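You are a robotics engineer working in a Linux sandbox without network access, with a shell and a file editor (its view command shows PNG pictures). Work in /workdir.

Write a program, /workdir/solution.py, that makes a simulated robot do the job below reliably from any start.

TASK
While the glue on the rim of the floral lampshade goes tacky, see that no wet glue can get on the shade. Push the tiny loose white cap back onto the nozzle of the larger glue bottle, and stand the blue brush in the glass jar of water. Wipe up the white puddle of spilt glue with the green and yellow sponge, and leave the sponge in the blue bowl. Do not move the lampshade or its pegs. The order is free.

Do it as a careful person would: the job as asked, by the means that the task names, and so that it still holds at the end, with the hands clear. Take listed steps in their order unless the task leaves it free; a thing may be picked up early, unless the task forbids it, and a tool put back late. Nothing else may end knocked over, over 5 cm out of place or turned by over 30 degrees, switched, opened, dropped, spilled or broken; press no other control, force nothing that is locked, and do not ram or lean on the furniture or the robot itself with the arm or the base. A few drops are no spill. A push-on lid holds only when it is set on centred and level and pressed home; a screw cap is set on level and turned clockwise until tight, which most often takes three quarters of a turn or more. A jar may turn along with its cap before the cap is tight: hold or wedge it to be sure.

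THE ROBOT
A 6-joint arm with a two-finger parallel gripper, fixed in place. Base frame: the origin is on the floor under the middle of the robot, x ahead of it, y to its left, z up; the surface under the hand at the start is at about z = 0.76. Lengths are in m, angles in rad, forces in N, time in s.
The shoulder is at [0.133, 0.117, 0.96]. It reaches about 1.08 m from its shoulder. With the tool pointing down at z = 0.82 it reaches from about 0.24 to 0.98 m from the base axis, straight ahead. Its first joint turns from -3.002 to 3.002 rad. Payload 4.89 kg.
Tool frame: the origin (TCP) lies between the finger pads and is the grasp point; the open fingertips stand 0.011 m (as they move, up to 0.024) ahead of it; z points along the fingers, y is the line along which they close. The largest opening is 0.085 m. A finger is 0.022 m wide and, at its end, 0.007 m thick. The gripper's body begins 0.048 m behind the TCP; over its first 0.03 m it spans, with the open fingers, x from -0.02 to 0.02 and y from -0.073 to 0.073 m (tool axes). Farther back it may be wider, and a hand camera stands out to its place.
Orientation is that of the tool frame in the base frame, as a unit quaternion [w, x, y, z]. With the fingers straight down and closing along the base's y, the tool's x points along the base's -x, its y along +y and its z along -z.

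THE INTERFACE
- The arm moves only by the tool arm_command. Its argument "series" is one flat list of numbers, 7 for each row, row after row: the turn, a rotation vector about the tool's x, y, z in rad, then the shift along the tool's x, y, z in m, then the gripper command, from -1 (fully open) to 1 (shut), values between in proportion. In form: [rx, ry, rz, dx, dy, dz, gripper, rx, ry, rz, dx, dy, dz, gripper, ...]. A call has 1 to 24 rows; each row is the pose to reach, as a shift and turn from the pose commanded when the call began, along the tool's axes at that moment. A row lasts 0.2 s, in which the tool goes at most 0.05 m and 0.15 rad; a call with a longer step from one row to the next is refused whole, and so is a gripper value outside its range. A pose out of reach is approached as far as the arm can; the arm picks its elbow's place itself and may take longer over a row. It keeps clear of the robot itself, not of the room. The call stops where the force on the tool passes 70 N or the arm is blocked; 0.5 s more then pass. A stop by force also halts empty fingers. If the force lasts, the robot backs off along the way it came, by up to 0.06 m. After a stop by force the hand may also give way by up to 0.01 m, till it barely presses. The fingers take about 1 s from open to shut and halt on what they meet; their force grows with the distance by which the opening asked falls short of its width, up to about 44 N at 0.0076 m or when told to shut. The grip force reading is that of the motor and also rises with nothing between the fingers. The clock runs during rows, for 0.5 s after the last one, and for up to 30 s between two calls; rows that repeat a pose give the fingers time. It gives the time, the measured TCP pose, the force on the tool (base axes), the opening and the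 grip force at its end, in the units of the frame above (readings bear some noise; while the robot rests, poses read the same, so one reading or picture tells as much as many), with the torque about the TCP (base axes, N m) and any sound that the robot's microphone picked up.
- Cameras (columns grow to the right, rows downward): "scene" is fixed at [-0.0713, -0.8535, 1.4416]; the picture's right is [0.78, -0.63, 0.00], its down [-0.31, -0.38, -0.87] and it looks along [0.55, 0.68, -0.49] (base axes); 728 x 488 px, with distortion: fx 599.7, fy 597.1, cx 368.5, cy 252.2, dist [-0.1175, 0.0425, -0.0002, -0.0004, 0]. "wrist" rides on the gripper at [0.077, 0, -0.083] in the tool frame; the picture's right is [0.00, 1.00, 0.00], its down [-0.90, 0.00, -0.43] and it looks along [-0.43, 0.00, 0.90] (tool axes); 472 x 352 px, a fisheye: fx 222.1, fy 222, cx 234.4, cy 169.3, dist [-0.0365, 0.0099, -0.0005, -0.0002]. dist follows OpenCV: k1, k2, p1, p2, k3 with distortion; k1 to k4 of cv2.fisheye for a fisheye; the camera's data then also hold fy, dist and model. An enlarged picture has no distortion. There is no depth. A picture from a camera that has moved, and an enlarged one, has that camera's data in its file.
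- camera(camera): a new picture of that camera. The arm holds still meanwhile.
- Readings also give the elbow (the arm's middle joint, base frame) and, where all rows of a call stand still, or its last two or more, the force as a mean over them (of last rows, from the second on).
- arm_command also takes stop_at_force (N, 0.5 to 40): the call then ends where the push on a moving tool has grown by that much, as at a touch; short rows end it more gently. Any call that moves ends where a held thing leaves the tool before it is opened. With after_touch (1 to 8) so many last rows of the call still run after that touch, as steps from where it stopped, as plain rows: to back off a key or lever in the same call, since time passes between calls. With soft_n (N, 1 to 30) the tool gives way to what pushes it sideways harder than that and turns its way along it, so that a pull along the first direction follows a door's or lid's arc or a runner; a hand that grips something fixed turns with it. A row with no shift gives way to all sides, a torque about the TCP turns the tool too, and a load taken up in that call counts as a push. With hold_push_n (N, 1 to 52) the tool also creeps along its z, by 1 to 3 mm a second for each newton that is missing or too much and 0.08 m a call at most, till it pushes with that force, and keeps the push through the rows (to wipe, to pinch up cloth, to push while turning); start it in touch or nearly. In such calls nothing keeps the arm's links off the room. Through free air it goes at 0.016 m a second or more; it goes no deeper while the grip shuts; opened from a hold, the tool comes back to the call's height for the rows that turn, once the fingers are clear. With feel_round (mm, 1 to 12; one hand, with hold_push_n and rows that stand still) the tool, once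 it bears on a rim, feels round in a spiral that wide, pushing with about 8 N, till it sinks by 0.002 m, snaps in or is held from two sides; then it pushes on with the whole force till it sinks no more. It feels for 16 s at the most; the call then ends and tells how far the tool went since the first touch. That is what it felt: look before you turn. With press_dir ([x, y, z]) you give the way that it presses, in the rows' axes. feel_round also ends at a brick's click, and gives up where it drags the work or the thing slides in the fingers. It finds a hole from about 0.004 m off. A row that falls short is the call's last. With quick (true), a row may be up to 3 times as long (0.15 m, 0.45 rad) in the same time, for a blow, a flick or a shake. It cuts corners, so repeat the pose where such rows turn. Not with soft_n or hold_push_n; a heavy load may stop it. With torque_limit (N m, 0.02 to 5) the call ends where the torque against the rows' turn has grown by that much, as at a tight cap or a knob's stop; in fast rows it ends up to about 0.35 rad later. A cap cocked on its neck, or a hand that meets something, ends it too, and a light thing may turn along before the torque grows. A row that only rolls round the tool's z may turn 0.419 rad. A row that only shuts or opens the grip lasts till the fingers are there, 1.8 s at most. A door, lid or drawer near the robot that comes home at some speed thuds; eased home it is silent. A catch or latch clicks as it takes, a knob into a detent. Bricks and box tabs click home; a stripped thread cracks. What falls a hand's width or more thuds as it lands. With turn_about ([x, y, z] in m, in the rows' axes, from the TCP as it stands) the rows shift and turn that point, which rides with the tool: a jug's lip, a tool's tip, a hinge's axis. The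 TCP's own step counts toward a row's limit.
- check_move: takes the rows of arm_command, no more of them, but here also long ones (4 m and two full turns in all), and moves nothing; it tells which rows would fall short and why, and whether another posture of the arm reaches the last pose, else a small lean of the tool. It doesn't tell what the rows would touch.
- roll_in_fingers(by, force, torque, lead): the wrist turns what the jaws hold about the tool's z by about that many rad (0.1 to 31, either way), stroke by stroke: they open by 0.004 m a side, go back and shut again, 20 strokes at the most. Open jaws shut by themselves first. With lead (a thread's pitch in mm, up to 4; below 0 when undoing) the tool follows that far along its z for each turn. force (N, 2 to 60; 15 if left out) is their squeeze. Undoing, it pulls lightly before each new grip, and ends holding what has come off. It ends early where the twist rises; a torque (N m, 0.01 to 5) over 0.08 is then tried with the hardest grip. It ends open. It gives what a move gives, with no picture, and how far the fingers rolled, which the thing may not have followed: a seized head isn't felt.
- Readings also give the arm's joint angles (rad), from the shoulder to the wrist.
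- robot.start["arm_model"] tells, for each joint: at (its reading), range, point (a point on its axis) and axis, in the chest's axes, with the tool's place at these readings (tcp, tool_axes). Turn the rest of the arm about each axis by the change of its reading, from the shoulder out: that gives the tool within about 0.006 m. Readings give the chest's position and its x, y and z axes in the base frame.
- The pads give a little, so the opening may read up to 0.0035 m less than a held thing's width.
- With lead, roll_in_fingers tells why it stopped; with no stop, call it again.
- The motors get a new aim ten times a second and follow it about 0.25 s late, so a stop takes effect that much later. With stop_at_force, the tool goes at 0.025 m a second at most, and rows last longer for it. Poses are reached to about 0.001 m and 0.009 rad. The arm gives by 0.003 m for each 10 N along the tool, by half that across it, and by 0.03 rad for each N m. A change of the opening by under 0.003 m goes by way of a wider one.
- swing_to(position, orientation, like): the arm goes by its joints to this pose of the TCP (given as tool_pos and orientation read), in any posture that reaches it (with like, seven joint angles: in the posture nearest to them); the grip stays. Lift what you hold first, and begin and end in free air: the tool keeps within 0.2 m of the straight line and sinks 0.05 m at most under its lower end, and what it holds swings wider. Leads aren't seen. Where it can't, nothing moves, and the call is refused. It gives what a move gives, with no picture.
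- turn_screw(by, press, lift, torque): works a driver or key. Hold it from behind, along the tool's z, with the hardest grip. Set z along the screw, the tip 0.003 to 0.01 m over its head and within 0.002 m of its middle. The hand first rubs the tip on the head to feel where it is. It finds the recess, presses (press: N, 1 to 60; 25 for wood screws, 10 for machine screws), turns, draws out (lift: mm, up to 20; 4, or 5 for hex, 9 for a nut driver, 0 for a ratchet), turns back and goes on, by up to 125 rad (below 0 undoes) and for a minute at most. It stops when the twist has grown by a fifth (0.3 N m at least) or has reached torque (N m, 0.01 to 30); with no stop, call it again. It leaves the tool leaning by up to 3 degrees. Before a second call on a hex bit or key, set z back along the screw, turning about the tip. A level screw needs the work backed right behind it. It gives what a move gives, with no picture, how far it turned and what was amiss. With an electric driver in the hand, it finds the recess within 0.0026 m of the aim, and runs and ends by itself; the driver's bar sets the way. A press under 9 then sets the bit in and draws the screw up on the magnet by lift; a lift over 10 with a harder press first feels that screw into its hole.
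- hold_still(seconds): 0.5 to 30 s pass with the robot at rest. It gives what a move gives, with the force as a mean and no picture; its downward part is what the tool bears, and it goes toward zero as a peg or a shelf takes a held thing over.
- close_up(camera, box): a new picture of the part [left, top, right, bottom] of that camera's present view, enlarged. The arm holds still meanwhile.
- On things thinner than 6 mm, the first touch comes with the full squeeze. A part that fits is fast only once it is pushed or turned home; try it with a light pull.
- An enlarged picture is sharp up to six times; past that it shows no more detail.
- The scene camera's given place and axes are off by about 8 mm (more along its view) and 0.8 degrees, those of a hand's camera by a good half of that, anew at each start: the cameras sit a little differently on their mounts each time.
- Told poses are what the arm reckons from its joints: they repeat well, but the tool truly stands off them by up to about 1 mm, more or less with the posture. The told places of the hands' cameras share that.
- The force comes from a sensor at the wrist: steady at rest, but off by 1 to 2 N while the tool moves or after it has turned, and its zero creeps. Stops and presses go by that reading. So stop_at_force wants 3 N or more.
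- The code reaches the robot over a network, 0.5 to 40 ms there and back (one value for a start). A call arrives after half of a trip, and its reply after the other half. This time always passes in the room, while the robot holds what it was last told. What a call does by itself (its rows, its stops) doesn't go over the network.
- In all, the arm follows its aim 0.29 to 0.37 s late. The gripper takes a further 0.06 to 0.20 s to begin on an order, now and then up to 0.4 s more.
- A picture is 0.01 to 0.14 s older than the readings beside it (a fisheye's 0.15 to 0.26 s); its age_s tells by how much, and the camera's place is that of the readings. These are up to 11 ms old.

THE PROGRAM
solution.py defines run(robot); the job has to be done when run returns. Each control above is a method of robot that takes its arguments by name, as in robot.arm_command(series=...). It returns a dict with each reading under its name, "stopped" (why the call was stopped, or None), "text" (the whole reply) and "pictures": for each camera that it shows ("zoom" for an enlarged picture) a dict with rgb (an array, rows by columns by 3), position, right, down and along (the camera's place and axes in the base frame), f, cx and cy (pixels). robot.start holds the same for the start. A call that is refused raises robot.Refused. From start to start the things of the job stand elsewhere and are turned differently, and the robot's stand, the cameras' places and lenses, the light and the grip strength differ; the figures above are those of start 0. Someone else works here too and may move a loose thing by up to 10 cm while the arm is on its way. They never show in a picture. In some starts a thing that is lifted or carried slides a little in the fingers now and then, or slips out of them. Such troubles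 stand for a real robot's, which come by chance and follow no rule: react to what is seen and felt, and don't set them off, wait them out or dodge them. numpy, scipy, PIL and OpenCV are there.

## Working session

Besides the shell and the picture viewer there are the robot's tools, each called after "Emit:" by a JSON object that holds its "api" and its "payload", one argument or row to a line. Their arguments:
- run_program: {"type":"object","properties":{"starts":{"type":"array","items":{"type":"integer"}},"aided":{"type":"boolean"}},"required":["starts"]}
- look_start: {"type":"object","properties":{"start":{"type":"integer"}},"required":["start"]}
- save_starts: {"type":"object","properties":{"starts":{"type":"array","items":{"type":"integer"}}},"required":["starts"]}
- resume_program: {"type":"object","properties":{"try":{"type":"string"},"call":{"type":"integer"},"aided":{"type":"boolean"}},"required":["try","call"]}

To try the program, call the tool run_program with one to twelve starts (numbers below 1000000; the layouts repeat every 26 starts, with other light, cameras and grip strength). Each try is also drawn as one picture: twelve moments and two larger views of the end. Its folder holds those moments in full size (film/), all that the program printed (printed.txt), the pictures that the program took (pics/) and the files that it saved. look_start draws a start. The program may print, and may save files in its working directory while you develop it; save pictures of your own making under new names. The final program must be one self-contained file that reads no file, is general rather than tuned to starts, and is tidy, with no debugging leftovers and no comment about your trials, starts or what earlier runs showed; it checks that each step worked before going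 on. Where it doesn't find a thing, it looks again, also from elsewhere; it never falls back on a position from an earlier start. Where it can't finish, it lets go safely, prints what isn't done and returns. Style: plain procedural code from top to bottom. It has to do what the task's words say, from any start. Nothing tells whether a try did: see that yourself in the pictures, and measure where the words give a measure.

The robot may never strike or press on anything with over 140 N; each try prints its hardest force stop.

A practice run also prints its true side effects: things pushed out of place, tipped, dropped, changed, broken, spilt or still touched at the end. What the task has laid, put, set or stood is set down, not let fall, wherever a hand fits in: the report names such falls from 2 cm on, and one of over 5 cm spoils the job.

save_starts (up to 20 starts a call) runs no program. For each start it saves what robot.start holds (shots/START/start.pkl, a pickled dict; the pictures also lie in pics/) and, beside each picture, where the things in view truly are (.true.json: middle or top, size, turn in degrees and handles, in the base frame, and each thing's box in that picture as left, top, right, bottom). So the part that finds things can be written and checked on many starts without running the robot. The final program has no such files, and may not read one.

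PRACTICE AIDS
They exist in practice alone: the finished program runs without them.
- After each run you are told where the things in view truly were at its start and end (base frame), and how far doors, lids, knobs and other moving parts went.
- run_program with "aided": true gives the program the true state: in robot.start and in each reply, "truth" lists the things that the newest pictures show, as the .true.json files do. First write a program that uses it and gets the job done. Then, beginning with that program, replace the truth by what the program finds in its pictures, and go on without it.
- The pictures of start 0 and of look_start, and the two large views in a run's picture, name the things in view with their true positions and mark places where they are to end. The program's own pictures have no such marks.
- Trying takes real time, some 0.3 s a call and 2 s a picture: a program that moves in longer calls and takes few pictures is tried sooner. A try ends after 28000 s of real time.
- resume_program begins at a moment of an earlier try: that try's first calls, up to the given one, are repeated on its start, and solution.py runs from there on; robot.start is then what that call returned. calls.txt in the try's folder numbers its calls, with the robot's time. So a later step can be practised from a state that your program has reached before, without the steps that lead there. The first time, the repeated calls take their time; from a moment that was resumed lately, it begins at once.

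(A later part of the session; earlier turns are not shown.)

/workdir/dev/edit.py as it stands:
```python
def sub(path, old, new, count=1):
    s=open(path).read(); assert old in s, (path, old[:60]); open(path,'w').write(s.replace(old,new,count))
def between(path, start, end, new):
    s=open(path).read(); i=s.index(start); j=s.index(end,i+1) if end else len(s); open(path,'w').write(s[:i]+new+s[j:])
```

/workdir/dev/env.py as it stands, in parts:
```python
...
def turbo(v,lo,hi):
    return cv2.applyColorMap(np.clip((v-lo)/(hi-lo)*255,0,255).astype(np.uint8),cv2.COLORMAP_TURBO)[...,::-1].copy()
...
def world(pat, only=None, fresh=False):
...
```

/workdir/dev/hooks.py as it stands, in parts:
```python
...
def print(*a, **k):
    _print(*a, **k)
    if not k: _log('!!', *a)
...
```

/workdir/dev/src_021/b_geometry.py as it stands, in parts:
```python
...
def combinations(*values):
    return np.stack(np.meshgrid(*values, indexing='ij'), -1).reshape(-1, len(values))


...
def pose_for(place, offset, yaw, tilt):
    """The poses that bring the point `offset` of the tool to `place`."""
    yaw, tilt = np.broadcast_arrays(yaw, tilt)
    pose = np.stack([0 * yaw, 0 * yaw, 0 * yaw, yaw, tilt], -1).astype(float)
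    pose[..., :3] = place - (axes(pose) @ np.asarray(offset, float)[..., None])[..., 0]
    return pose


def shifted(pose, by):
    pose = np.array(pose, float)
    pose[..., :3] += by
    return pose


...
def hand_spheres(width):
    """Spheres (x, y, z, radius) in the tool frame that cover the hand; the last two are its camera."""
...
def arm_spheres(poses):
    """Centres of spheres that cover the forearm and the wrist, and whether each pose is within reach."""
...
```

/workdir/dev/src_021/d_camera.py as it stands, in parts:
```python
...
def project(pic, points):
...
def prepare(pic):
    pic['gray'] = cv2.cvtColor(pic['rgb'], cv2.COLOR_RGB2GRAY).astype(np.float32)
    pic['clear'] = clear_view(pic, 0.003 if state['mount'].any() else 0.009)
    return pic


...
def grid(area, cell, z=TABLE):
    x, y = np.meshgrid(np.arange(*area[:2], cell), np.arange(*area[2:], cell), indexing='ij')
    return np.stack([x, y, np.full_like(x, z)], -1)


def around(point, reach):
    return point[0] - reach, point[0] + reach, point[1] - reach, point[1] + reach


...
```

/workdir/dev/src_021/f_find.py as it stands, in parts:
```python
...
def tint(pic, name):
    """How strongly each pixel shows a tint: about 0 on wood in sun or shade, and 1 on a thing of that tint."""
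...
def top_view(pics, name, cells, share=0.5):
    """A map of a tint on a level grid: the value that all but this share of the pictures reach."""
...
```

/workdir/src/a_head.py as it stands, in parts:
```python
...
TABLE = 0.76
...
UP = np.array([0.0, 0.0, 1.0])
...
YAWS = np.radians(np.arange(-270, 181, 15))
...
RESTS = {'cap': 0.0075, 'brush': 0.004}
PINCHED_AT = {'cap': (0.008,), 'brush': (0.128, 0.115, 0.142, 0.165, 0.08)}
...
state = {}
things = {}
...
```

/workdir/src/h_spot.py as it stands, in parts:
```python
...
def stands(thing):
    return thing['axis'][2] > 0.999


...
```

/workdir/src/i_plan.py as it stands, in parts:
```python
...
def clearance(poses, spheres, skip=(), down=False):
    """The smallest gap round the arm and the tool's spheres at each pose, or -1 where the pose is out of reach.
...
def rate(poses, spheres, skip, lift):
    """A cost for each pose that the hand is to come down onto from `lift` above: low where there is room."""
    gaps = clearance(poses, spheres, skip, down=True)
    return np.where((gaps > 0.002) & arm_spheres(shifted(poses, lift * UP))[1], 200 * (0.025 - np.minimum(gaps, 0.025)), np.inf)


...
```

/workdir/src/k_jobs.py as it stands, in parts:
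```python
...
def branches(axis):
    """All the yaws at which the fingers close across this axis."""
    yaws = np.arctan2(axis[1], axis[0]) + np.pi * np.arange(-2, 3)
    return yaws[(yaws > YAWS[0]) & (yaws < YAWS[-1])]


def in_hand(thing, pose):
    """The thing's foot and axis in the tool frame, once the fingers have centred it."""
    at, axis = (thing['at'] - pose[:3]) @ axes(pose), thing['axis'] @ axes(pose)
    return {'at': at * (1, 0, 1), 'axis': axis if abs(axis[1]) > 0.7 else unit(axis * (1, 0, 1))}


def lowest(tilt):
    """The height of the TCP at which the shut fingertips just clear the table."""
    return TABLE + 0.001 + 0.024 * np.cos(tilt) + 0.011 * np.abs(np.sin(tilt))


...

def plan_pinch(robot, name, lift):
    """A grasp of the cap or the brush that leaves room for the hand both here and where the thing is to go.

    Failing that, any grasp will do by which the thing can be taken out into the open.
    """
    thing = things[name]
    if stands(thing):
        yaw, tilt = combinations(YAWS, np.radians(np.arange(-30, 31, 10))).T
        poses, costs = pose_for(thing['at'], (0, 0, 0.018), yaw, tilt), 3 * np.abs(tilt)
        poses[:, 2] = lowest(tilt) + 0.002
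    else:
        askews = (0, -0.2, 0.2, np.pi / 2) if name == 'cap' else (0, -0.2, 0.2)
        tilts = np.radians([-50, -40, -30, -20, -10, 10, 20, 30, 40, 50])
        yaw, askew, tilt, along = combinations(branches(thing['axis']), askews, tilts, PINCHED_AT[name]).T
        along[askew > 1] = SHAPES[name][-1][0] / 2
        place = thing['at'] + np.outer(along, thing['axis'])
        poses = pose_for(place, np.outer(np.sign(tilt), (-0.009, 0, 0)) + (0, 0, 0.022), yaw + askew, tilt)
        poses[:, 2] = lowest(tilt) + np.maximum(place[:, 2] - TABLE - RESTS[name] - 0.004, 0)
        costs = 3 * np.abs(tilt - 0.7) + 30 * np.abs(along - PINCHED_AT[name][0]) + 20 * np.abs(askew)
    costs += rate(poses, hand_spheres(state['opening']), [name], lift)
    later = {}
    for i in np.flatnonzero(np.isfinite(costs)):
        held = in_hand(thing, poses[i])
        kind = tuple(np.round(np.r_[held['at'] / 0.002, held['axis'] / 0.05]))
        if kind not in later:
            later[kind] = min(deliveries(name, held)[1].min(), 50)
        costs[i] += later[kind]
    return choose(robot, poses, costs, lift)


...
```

```bash
cd /workdir; cat > dev/t25.py <<'E'
exec(open('/workdir/dev/env.py').read())
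for s,D in world('runs/021_start8'):
    things['cap']=th={'at':np.array([0.63228449,-0.20838987,0.7675]),'axis':np.array([0.45554,-0.890215,0])}
    print(things['jar']['at'], len(state['fixed']))
    yaw,tilt=combinations(branches(th['axis'])+np.pi/2,np.radians([-40,-20,20,40])).T
    poses=pose_for(th['at']+0.0145*th['axis'],np.outer(np.sign(tilt), (-0.009, 0, 0)) + (0, 0, 0.022),yaw,tilt); poses[:,2]=lowest(tilt)
    print(np.c_[poses,clearance(poses,hand_spheres(0.036),['cap'],True),clearance(poses,hand_spheres(0.036),['cap','jar'],True),arm_spheres(shifted(poses,0.07*UP))[1]].round(3))
    f=state['fixed']; print(f[np.linalg.norm(f[:,:2]-th['at'][:2],axis=1)<0.1][:12].round(3))
E
python3 dev/t25.py
```

```text
[ 0.59807147 -0.23468665  0.76      ] 28188
[[ 6.450e-01 -2.180e-01  7.860e-01 -2.669e+00 -6.980e-01  0.000e+00
   2.400e-02  1.000e+00]
 [ 6.380e-01 -2.220e-01  7.870e-01 -2.669e+00 -3.490e-01 -3.000e-03
   2.100e-02  1.000e+00]
 [ 6.400e-01 -2.210e-01  7.870e-01 -2.669e+00  3.490e-01 -1.400e-02
   1.900e-02  1.000e+00]
 [ 6.320e-01 -2.250e-01  7.860e-01 -2.669e+00  6.980e-01 -2.000e-02
   2.400e-02  1.000e+00]
 [ 6.320e-01 -2.250e-01  7.860e-01  4.730e-01 -6.980e-01 -2.000e-02
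   2.400e-02  1.000e+00]
 [ 6.400e-01 -2.210e-01  7.870e-01  4.730e-01 -3.490e-01 -1.400e-02
   1.900e-02  1.000e+00]
 [ 6.380e-01 -2.220e-01  7.870e-01  4.730e-01  3.490e-01 -3.000e-03
   2.100e-02  1.000e+00]
 [ 6.450e-01 -2.180e-01  7.860e-01  4.730e-01  6.980e-01  0.000e+00
   2.400e-02  1.000e+00]
 [ 6.450e-01 -2.180e-01  7.860e-01  3.615e+00 -6.980e-01 -1.000e+00
  -1.000e+00  0.000e+00]
 [ 6.380e-01 -2.220e-01  7.870e-01  3.615e+00 -3.490e-01 -1.000e+00
  -1.000e+00  0.000e+00]
 [ 6.400e-01 -2.210e-01  7.870e-01  3.615e+00  3.490e-01 -1.000e+00
  -1.000e+00  0.000e+00]
 [ 6.320e-01 -2.250e-01  7.860e-01  3.615e+00  6.980e-01 -1.000e+00
  -1.000e+00  0.000e+00]]
[]
```

```bash
cd /workdir; python3 - <<'E'
import sys; sys.path.insert(0,'dev')
from edit import *
between('src/k_jobs.py','def plan_pinch',"    costs += rate(poses, hand_spheres(state['opening']), [name], lift)",'''def pinches(name):
    """The poses in which the fingers can pinch the cap or the brush, and their costs. A lying cap also goes by its ends."""
    thing = things[name]
    if stands(thing):
        yaw, tilt = combinations(YAWS, np.radians(np.arange(-30, 31, 10))).T
        poses = pose_for(thing['at'], (0, 0, 0.018), yaw, tilt)
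        poses[:, 2] = lowest(tilt) + 0.002
        return poses, 3 * np.abs(tilt)
    yaws, tilts = branches(thing['axis']), np.radians([-50, -40, -30, -20, -10, 10, 20, 30, 40, 50])
    ways = combinations(yaws, (0, -0.2, 0.2), tilts, PINCHED_AT[name], [-0.009])
    if name == 'cap':
        ways = np.vstack([ways, combinations(yaws, (1.4, 1.57, 1.74), (-0.26, -0.17, 0.17, 0.26), [0.0145], [0.006])])
    yaw, askew, tilt, along, edge = ways.T
    place = thing['at'] + np.outer(along, thing['axis'])
    poses = pose_for(place, np.outer(np.sign(tilt) * edge, (1, 0, 0)) + (0, 0, 0.022), yaw + askew, tilt)
    poses[:, 2] = lowest(tilt) + np.maximum(place[:, 2] - TABLE - RESTS[name] - 0.004, 0)
    return poses, 3 * np.abs(tilt - 0.7) + 30 * np.abs(along - PINCHED_AT[name][0]) + 10 * np.abs(np.sin(2 * askew))


def plan_pinch(robot, name, lift):
    """A grasp that leaves room for the hand both here and where the thing is to go.

    Failing that, any grasp will do by which the thing can be taken out into the open.
    """
    poses, costs = pinches(name)
''')
sub('src/k_jobs.py',"held = in_hand(thing, poses[i])","held = in_hand(things[name], poses[i])")
E
python3 dev/t24.py
```

```text
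[ 0.649 -0.216  0.787  0.472  0.26 ] {'at': array([0.00606177, 0.        , 0.02181273]), 'axis': array([-7.69561936e-04, -9.99999402e-01, -2.04720053e-04])} 0.05816841125488281
to [ 0.525 -0.7    0.857  0.524  0.26 ]
0.3460969924926758
3 [2.2 2.4 4.3 5.3 1.  1.2] [ 0.302 -0.195  0.787  1.692  0.175] [ 0.692 -0.452  0.789  0.    -0.175] 0.5
     False [-218.9   71.2  -81. ]
9 [0.3 1.2 1.5 2.9 2.2 1.7] [ 0.323 -0.442  0.787 -0.96   0.524] [ 0.697 -0.45   0.787  0.     0.   ] 1.2
     True [-1.4 -1.  -0.4]
11 [0.6 1.7 0.9 2.7 2.8 1.2] [ 0.292 -0.38   0.786  1.457  0.698] [ 0.697 -0.5    0.787  0.     0.   ] 1.3
     True [-0.  -0.6 -0.4]
12 [0.4 0.2 1.9 1.6 1.6 1.2] [ 0.298 -0.555  0.786 -1.799  0.698] [ 0.699 -0.451  0.787 -0.785  0.   ] 1.2
     True [-1.6 -4.1  0. ]
13 [1.9 0.6 1.2 2.1 1.4 2.5] [ 0.47  -0.096  0.786  0.318  0.698] [ 0.699 -0.452  0.787  0.     0.   ] 1.2
     True [-0.5  0.3 -0.5]
14 [3.2 1.8 1.6 3.1 1.2 3.8] [ 0.324 -0.331  0.786 -3.998  0.698] [ 0.698 -0.453  0.787  0.     0.   ] 1.2
     True [ 0.2 -1.4 -0.5]
15 [1.1 1.2 0.3 2.5 2.2 1.2] [ 0.423 -0.2    0.786  0.331  0.698] [ 0.698 -0.501  0.787  0.     0.   ] 1.3
     True [ 1.1 -1.6 -0.3]
24 [1.7 1.8 1.9 3.6 2.  1.5] [ 0.301 -0.206  0.787  1.725  0.175] [ 0.649 -0.493  0.789 -1.833 -0.524] 0.5
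     True [-0.5 -1.  -0.5]
```

```bash
cd /workdir; cat > dev/t26.py <<'E'
exec(open('/workdir/dev/env.py').read())
from PIL import Image
for s,D in world('runs/019_start3'):
    ph=[prepare(dict(p)) for p in D['photos']]; i=max(k for k,p in enumerate(ph) if p['held']); pics=ph[i+1:i+4]
    jar=things['jar']['at']; print(len(pics),pics[-1]['truth']['glue brush'],[p['pose'].round(2).tolist() for p in pics])
    for h in np.arange(0.105,0.16,0.01):
        c=grid(around(jar,0.07),0.001,TABLE+h); m=top_view(pics,'blue',c,0)>0.3
        print(round(h,3),m.sum(),((c[m].mean(0)-jar)*1000).round() if m.any() else '',(c[m].std(0)*1000).round() if m.any() else '')
    ims=[]
    for p in pics:
        u=project(p,jar+0.12*UP).astype(int)
        c=np.pad(p['rgb'],((80,80),(80,80),(0,0)))[u[1]:u[1]+160,u[0]:u[0]+160]
        b=np.pad(tint(p,'blue')*p['clear'],80)[u[1]:u[1]+160,u[0]:u[0]+160]
        ims+=[cv2.resize(c,(200,200)),cv2.resize(turbo(b,-1,2),(200,200))]
    Image.fromarray(np.hstack(ims)).save('dev/m.png')
E
python3 dev/t26.py
```

```text
3 {'name': 'glue brush', 'centre': [0.525, -0.296, 0.846], 'size': [0.185, 0.014, 0.008], 'yaw': 62.0, 'tilt': 120, 'foot_top_z': [0.764, 0.928]} [[0.52, -0.3, 1.07, 1.05, -0.35], [0.52, -0.26, 1.07, -0.78, -0.35], [0.56, -0.26, 1.07, -2.61, -0.35]]
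0.105 0  
0.115 0  
0.125 4 [-22. -42. 125.] [1. 1. 0.]
0.135 5 [-23. -45. 135.] [1. 1. 0.]
0.145 0  
0.155 0  
```

View /workdir/dev/m.png

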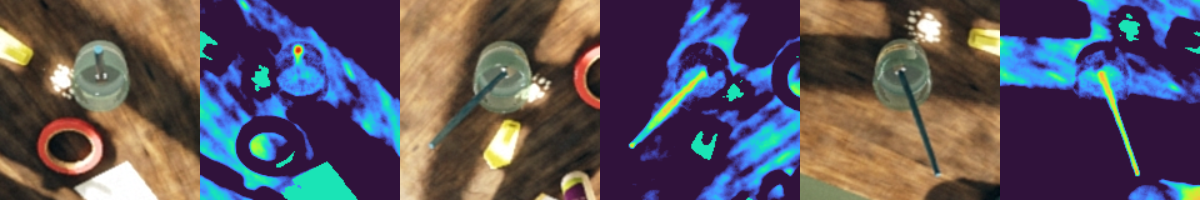

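```bash
cd /workdir; ls; ls src dev; wc -l src/*; cat dev/build.sh
```

```text
__pycache__
dev
pics
runs
shots
solution.py
src
start0
dev:
base.py
bench.py
bench2.py
build.sh
edit.py
env.py
faults.py
hooks.py
lay.py
layouts.txt
ld.py
lg.sh
m.png
mapplot.py
mont.py
mounts.pkl
p_brush.png
p_cap.png
p_jar.png
prof.py
sheet.py
sheet_a.png
sheet_b.png
sheet_c.png
src_019
src_021
t1.py
t10.py
t11.py
t12.py
t13.py
t14.py
t15.py
t16.py
t17.py
t18.py
t19.py
t2.py
t20.py
t21.py
t22.py
t23.py
t24.py
t25.py
t26.py
t3.py
t4.py
t5.py
t6.py
t7.py
t8.py
t9.py
t9b.py
vis.py
x_collect.py

src:
a_head.py
b_geometry.py
c_motion.py
d_camera.py
e_depth.py
f_find.py
g_outline.py
h_spot.py
i_plan.py
j_look.py
k_jobs.py
   61 src/a_head.py
  105 src/b_geometry.py
   72 src/c_motion.py
  121 src/d_camera.py
   40 src/e_depth.py
   66 src/f_find.py
   58 src/g_outline.py
  142 src/h_spot.py
   95 src/i_plan.py
  100 src/j_look.py
  411 src/k_jobs.py
 1271 total
#!/bin/bash
# dev/build.sh [final]
cd /workdir
cat src/*.py > solution.py
[ "$1" = final ] || cat dev/hooks.py >> solution.py
python3 -m py_compile solution.py && wc -l solution.py
```

```bash
cd /workdir; cat src/a_head* src/b_geometry* src/c_motion* src/d_camera*
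```

```text
"""Clears wet glue away from a lampshade: wipes up the puddle, caps the bottle and stands the brush in water.

A pose is (x, y, z, yaw, tilt): the fingers point down at tilt 0, and a positive tilt raises the hand camera.
A thing is known by its foot ('at') and its axis; the brush's foot is the tip of its bristles.
"""
from contextlib import suppress

import cv2
import numpy as np
from scipy import ndimage
from scipy.optimize import least_squares, minimize
from scipy.spatial import cKDTree
from scipy.spatial.transform import Rotation

TABLE = 0.76
AREA = (0.12, 1.12, -1.05, 0.25)
WOOD = np.array([130, 102, 68])
UP = np.array([0.0, 0.0, 1.0])
WIDE = 0.085
EYE = np.array([0.077, 0.0, -0.083])
YAWS = np.radians(np.arange(-270, 181, 15))

# The hand's stops on its round over the table: x, y, yaw, tilt.
ROUND = [(0.60, -0.17, 0.0, 0.0), (0.56, -0.10, 0.4, -0.8), (0.40, -0.14, 0.0, 0.0), (0.38, -0.38, 0.0, 0.0),
         (0.36, -0.66, 0.0, 0.0), (0.55, -0.58, 0.0, 0.0), (0.62, -0.52, -0.4, -0.5), (0.68, -0.36, 0.0, -0.5),
         (0.76, -0.22, -0.5, -0.5), (0.77, -0.08, -1.0, -0.3), (0.68, -0.16, 0.7, -0.8), (0.69, -0.39, -0.4, 0.0),
         (0.56, -0.36, 1.2, 0.0), (0.50, -0.46, -1.9, 0.0)]

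# Profiles of the round things: height above the foot, radius.
SHAPES = {'bowl': [(0, 0.045), (0.025, 0.060), (0.046, 0.068)],
          'jar': [(0, 0.029), (0.004, 0.0325), (0.0735, 0.033), (0.080, 0.030), (0.090, 0.030)],
          'bottle': [(0, 0.024), (0.0055, 0.0265), (0.124, 0.0265), (0.136, 0.014), (0.138, 0.0145), (0.1535, 0.0145),
                     (0.154, 0.007), (0.160, 0.007), (0.181, 0.002)],
          'cap': [(0, 0.0077), (0.014, 0.0072), (0.026, 0.0035), (0.029, 0.002)],
          'brush': [(0, 0.0065), (0.043, 0.0068), (0.0485, 0.004), (0.130, 0.004), (0.185, 0.0028)]}

# Discs of colour by which round things are spotted: tint, height, radius, weight.
DISCS = {'bowl': [('blue', 0.044, 0.066, 0.4), ('pale', 0.044, 0.066, 0.6)],
         'jar': [('glass', 0.005, 0.032, 0.5), ('glass', 0.085, 0.032, 0.5)],
         'bottle': [('pale', 0.120, 0.025, 0.3), ('pale', 0.150, 0.014, 0.3), ('magenta', 0.060, 0.026, 0.2),
                    ('pale', 0.005, 0.026, 0.2)],
         'cap': [('pale', 0.008, 0.007, 0.5), ('pale', 0.014, 0.007, 0.5)]}

GOOD_FIT = {'bowl': 0.5, 'jar': 0.42, 'bottle': 0.38, 'cap': 0.48, 'brush': 0.55}
FERRULE = 0.047
RESTS = {'cap': 0.0075, 'brush': 0.004}
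PINCHED_AT = {'cap': (0.008,), 'brush': (0.128, 0.115, 0.142, 0.165, 0.08)}
RAISED_BY = {'cap': 0.045, 'brush': 0.11}

state = {}
things = {}


class Setback(Exception):
    """A step did not work; the message says which."""


class NoRoom(Setback):
    """The hand cannot get to any of the poses that would do."""


# ---------------------------------------------------------------- the hand and the arm

def unit(v):
    return v / np.maximum(np.linalg.norm(v, axis=-1, keepdims=True), 1e-9)


def wrap(angle):
    return (angle + np.pi) % (2 * np.pi) - np.pi


def heading(yaw):
    return np.stack([np.cos(yaw), np.sin(yaw), 0 * yaw], -1)


def combinations(*values):
    return np.stack(np.meshgrid(*values, indexing='ij'), -1).reshape(-1, len(values))


def axes(pose):
    """The tool's x, y and z as columns."""
    c, s, ct, st = np.cos(pose[..., 3]), np.sin(pose[..., 3]), np.cos(pose[..., 4]), np.sin(pose[..., 4])
    rows = (-c * ct, -s, -c * st), (-s * ct, c, -s * st), (st, 0 * s, -ct)
    return np.stack([np.stack(row, -1) for row in rows], -2)


def pose_for(place, offset, yaw, tilt):
    """The poses that bring the point `offset` of the tool to `place`."""
    yaw, tilt = np.broadcast_arrays(yaw, tilt)
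    pose = np.stack([0 * yaw, 0 * yaw, 0 * yaw, yaw, tilt], -1).astype(float)
    pose[..., :3] = place - (axes(pose) @ np.asarray(offset, float)[..., None])[..., 0]
    return pose


def shifted(pose, by):
    pose = np.array(pose, float)
    pose[..., :3] += by
    return pose


def fingertip(width):
    """How far the fingertips stand ahead of the TCP at this opening."""
    return 0.024 - 0.057 * (1 - np.cos(np.arcsin((width / 2 - 0.006) / 0.057)))


def hand_spheres(width):
    """Spheres (x, y, z, radius) in the tool frame that cover the hand; the last two are its camera."""
    tip, y = fingertip(width), width / 2
    side = [(x, y + 0.0035, tip - z, 0.0048) for x in (-0.007, 0, 0.007) for z in (0.0045, 0.013, 0.022, 0.031)]
    side += [(0, y + 0.010, tip - 0.044, 0.015), (0, y + 0.020, tip - 0.056, 0.015),
             (0, y / 2 + 0.038, tip / 2 - 0.062, 0.015), (0, 0.054 + y / 10, -0.072, 0.016),
             (0, y / 2 + 0.010, tip / 2 - 0.062, 0.019), (0, 0.030, -0.085, 0.022)]
    body = [(0, 0, -0.068, 0.021), (0, 0, -0.105, 0.034), (0, 0, -0.135, 0.040), (0, 0, -0.170, 0.041),
            (0, 0, -0.205, 0.042), (-0.043, 0, -0.088, 0.018), (-0.043, 0, -0.110, 0.018),
            (0.052, 0, -0.115, 0.015), (0.083, 0, -0.095, 0.022)]
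    return np.array(side + [(a, -b, c, r) for a, b, c, r in side] + body)


def load_spheres():
    """Spheres in the tool frame that cover what the hand holds."""
    held = state['held']
    if not held:
        return np.zeros((0, 4))
    if held['name'] == 'sponge':
        return combinations(held['at'][0] + np.array([-0.03, -0.01, 0.01, 0.03]), (-0.015, 0.015), (0.016,), (0.018,))
    height, radius = np.array(SHAPES[held['name']]).T
    steps = np.arange(0.004, height[-1], 0.007)
    return np.c_[held['at'] + np.outer(steps, held['axis']), np.interp(steps, height, radius)]


def measure_arm(start):
    """The lengths of the arm's links, from its model."""
    model = start['arm_model']
    real = [any(axis) for axis in model['axis']]
    point, side = np.array(model['point'])[real], np.array(model['axis'][1])
    flat = point - np.outer(point @ side, side)
    outward = np.array(model['axis'][-2])
    centre = point[4] + outward * ((point[5] - point[4]) @ outward)
    return {'base': point[0] + start['chest position'], 'upper': np.linalg.norm(flat[2] - flat[1]),
            'fore': np.linalg.norm(flat[3] - flat[2]), 'offset': (point[4] - point[0]) @ side,
            'wrist': np.linalg.norm(centre - point[4]), 'hand': np.linalg.norm(model['tcp'] - centre),
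            'roll': model['range'][-1][1]}


def arm_spheres(poses):
    """Centres of spheres that cover the forearm and the wrist, and whether each pose is within reach."""
    arm, frame = state['arm'], axes(poses)
    centre = poses[:, :3] - arm['hand'] * frame[..., 2] - arm['base']
    radius = np.maximum(np.hypot(centre[:, 0], centre[:, 1]), 0.15)
    swing = np.arctan2(centre[:, 1], centre[:, 0]) - np.arcsin(arm['offset'] / radius)
    ahead, side = heading(swing), heading(swing + np.pi / 2)
    back = unit(np.cross(side, frame[..., 2]))
    joint = centre + arm['wrist'] * back
    wrist = joint - arm['offset'] * side
    span = np.linalg.norm(wrist, axis=1)
    bend = (span ** 2 + arm['upper'] ** 2 - arm['fore'] ** 2) / (2 * span * arm['upper'])
    rise = np.arctan2(wrist[:, 2], np.sum(wrist * ahead, 1)) + np.arccos(np.clip(bend, -1, 1))
    elbow = arm['upper'] * (np.cos(rise)[:, None] * ahead + np.sin(rise)[:, None] * UP)
    roll = np.arctan2(-np.sum(back * frame[..., 1], 1), np.sum(back * frame[..., 0], 1))
    roll = swing - poses[:, 3] + wrap(roll - swing + poses[:, 3])
    reached = ((span < arm['upper'] + arm['fore'] - 0.012) & (span > 0.14) & (radius > 0.18)
               & (np.abs(roll) < arm['roll'] - 0.08) & (np.abs(np.sum(side * frame[..., 2], 1)) < 0.85))
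    spheres = [elbow + (wrist - elbow) * k for k in (0.4, 0.55, 0.7, 0.85, 1)] + [(wrist + joint) / 2, joint, centre]
    return np.stack(spheres, 1) + arm['base'], reached


# ---------------------------------------------------------------- moving

def note(reply):
    state['reply'] = reply
    state['heard'] += str(reply.get('heard') or '')
    return reply


def measured():
    """The pose that the arm reports, with its yaw counted on from the commanded one."""
    frame = Rotation.from_quat(np.roll(state['reply']['orientation'], -1)).as_matrix()
    yaw = state['pose'][3] + wrap(np.arctan2(-frame[0, 1], frame[1, 1]) - state['pose'][3])
    return np.r_[state['reply']['tool_pos'], yaw, np.arctan2(frame[2, 0], -frame[2, 2])], frame


def line(start, end, step=0.04, turn=0.13):
    change = end - start
    count = int(np.ceil(max(np.linalg.norm(change[:3]) / step, np.linalg.norm(change[3:]) / turn, 1)))
    return start + change * np.linspace(0, 1, count + 1)[1:, None]


def rows(poses):
    turns = Rotation.from_matrix(state['frame'].T @ axes(poses)).as_rotvec()
    for i in range(1, len(turns)):
        if np.linalg.norm(turns[i] - turns[i - 1]) > np.pi:
            turns[i] -= 2 * np.pi * unit(turns[i])
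    shifts = (poses[:, :3] - state['pose'][:3]) @ state['frame']
    return np.c_[turns, shifts, np.full(len(poses), 1 - 2 * state['opening'] / WIDE)].ravel().tolist()


def slipped():
    """Whether the thing that the hand took has left its fingers."""
    held, reply = state['held'], state['reply']
    return bool(held) and (reply['grip_width'] < held['least'] or reply['gripper_force'] < 2)


def follow(robot, poses, **options):
    """Runs through the poses, one to a row; returns why it stopped early, or None."""
    for first in range(0, len(poses), 24):
        part = poses[first:first + 24]
        reply = note(robot.arm_command(series=rows(part), **options))
        if reply['stopped'] or slipped() or np.linalg.norm(reply['tool_pos'] - part[-1, :3]) > 0.02:
            state['pose'] = part[np.argmin(np.linalg.norm(part[:, :3] - reply['tool_pos'], axis=1))]
            note(robot.hold_still(seconds=0.5))
            state['pose'], state['frame'] = measured()
            return 'the thing has left the fingers' if slipped() else reply['stopped'] or 'the pose is out of reach'
        state['pose'], state['frame'] = part[-1], axes(part[-1])
    return None


def move(robot, pose, step=0.04):
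    stopped = follow(robot, line(state['pose'], pose, step))
    if stopped:
        raise Setback(f'a move ended early: {stopped}')


def touch(robot, pose, force, step=0.004):
    """Goes slowly towards the pose; tells whether it met something with this force on the way."""
    stopped = follow(robot, line(state['pose'], pose, step), stop_at_force=force)
    if stopped and 'force' not in stopped:
        raise Setback(f'a move ended early: {stopped}')
    return bool(stopped)


def set_fingers(robot, opening):
    """Opens or shuts the fingers; gives the width at which they came to rest."""
    if opening != state['opening']:
        state['opening'] = opening
        follow(robot, state['pose'][None])
    return state['reply']['grip_width']


# ---------------------------------------------------------------- the hand camera

def camera_pose(pic, mount=None):
    """The camera's true place and axes: the told ones, corrected by how it sits on its mount."""
    mount = state['mount'] if mount is None else mount
    told = np.column_stack([pic['right'], pic['down'], pic['along']])
    return pic['position'] + told @ mount[:3], told @ Rotation.from_rotvec(mount[3:]).as_matrix()


def project(pic, points):
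    eye, frame = camera_pose(pic)
    x, y, z = np.moveaxis((np.asarray(points) - eye) @ frame, -1, 0)
    if pic.get('model') == 'fisheye':
        r = np.hypot(x, y) + 1e-12
        angle = np.arctan2(r, z)
        scale = angle * np.polyval([*pic['dist'][::-1], 1], angle * angle) / r
    else:
        scale = 1 / np.maximum(z, 1e-6)
    return np.stack([pic['cx'] + pic['f'] * scale * x, pic['cy'] + pic.get('fy', pic['f']) * scale * y], -1) - 0.5


def rays(pic, pixels, mount=None):
    x, y = (pixels[..., 0] + 0.5 - pic['cx']) / pic['f'], (pixels[..., 1] + 0.5 - pic['cy']) / pic.get('fy', pic['f'])
    z = np.ones_like(x)
    if pic.get('model') == 'fisheye':
        angle = r = np.hypot(x, y) + 1e-12
        for _ in range(4):
            angle = r / np.polyval([*pic['dist'][::-1], 1], angle * angle)
        z = r / np.tan(angle)
    eye, frame = camera_pose(pic, mount)
    return eye, unit(np.stack([x, y, z], -1) @ frame.T)


def on_table(pic, pixels, mount=None):
    eye, ray = rays(pic, pixels, mount)
    return eye + ray * ((TABLE - eye[2]) / np.minimum(ray[..., 2:], -1e-3))


def clear_view(pic, slack):
    """The pixels that show the room rather than the hand or the lens's black rim."""
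    height, width = pic['rgb'].shape[:2]
    eye, ray = rays(pic, np.stack(np.meshgrid(np.arange(1.5, width, 4), np.arange(1.5, height, 4)), -1))
    clear = ray @ pic['along'] > np.cos(1.0)
    for *centre, radius in pic['hand']:
        towards = pic['pose'][:3] + axes(pic['pose']) @ centre - eye
        clear &= ray @ unit(towards) < np.cos(np.arcsin((radius + slack) / np.linalg.norm(towards)))
    return cv2.resize(clear.astype(np.uint8), (width, height), interpolation=cv2.INTER_NEAREST)


def prepare(pic):
    pic['gray'] = cv2.cvtColor(pic['rgb'], cv2.COLOR_RGB2GRAY).astype(np.float32)
    pic['clear'] = clear_view(pic, 0.003 if state['mount'].any() else 0.009)
    return pic


def photo(robot):
    note(robot.hold_still(seconds=0.5))
    pic = robot.camera(camera='wrist')['pictures']['wrist']
    hand = np.vstack([hand_spheres(state['reply']['grip_width'])[:-2], load_spheres()])
    return prepare(dict(pic, pose=measured()[0], hand=hand))


def enlarge(robot, pic, points, margin):
    """A close-up of the part of the picture that shows these points."""
    pixels = project(pic, np.reshape(points, (-1, 3)))
    size = np.array(pic['rgb'].shape[1::-1])
    border = margin * pic['f'] / np.linalg.norm(np.reshape(points, (-1, 3)).mean(0) - pic['position'])
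    half = np.clip(np.ptp(pixels, axis=0).max() / 2 + border, 30, 130)
    middle = np.clip((pixels.min(0) + pixels.max(0)) / 2, half + 1, size - half - 1)
    zoom = robot.close_up(camera='wrist', box=np.r_[middle - half, middle + half].tolist())['pictures']['zoom']
    return prepare(dict(zoom, pose=pic['pose'], hand=pic['hand']))


def grid(area, cell, z=TABLE):
    x, y = np.meshgrid(np.arange(*area[:2], cell), np.arange(*area[2:], cell), indexing='ij')
    return np.stack([x, y, np.full_like(x, z)], -1)


def around(point, reach):
    return point[0] - reach, point[0] + reach, point[1] - reach, point[1] + reach


def sample(pic, image, points):
    """What the image shows at a 2-D array of points in space, and which of them are in clear view."""
    pixels = project(pic, points).astype(np.float32)
    return cv2.remap(image, pixels, None, cv2.INTER_LINEAR), cv2.remap(pic['clear'], pixels, None, cv2.INTER_NEAREST) > 0


def calibrate(pics):
    """Finds how the camera sits on the hand by making its pictures of the table top agree."""
    cell = 0.002
    table = grid(AREA, cell)
    for levels in (3, 1, 0):
        tops = []
        for pic in pics:
            top, seen = sample(pic, pic['gray'], table)
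            seen &= np.linalg.norm(table[..., :2] - pic['position'][:2], axis=-1) < 1.1 * (pic['position'][2] - TABLE)
            grain = cv2.GaussianBlur(top, (0, 0), 0.8) - cv2.GaussianBlur(top, (0, 0), 5)
            grain /= np.sqrt(cv2.GaussianBlur(grain * grain, (0, 0), 5) + 2)
            tops.append((np.clip(128 + 50 * grain, 0, 255).astype(np.uint8),
                         cv2.erode(seen.astype(np.uint8), np.ones((21, 21), np.uint8))))
        pairs = []
        for i, j in zip(*np.triu_indices(len(pics), 1)):
            shared = tops[i][1] & tops[j][1]
            if shared.sum() < 12000 or np.linalg.norm(pics[i]['position'] - pics[j]['position']) > 0.3:
                continue
            here = cv2.goodFeaturesToTrack(tops[i][0], 100, 0.05, 12, mask=shared, blockSize=15)
            there, found, error = cv2.calcOpticalFlowPyrLK(tops[i][0], tops[j][0], here, None, maxLevel=levels)
            good = (found[:, 0] > 0) & (error[:, 0] < 28) & (np.linalg.norm(here - there, axis=-1)[:, 0] < 3 + 6 * levels)
            ends = [table[0, 0] + cell * np.c_[v[good, 0, ::-1], np.zeros(good.sum())] for v in (here, there)]
            pairs.append((pics[i], project(pics[i], ends[0]), pics[j], project(pics[j], ends[1])))

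        def gaps(mount):
            apart = [(on_table(a, u, mount) - on_table(b, v, mount))[:, :2].ravel() for a, u, b, v in pairs]
            return np.concatenate(apart + [0.02 * mount])

        state['mount'] = least_squares(gaps, state['mount'], loss='cauchy', f_scale=0.0005 * (1 + levels),
                                       x_scale=0.005).x
    return np.median(np.abs(gaps(state['mount'])))
```

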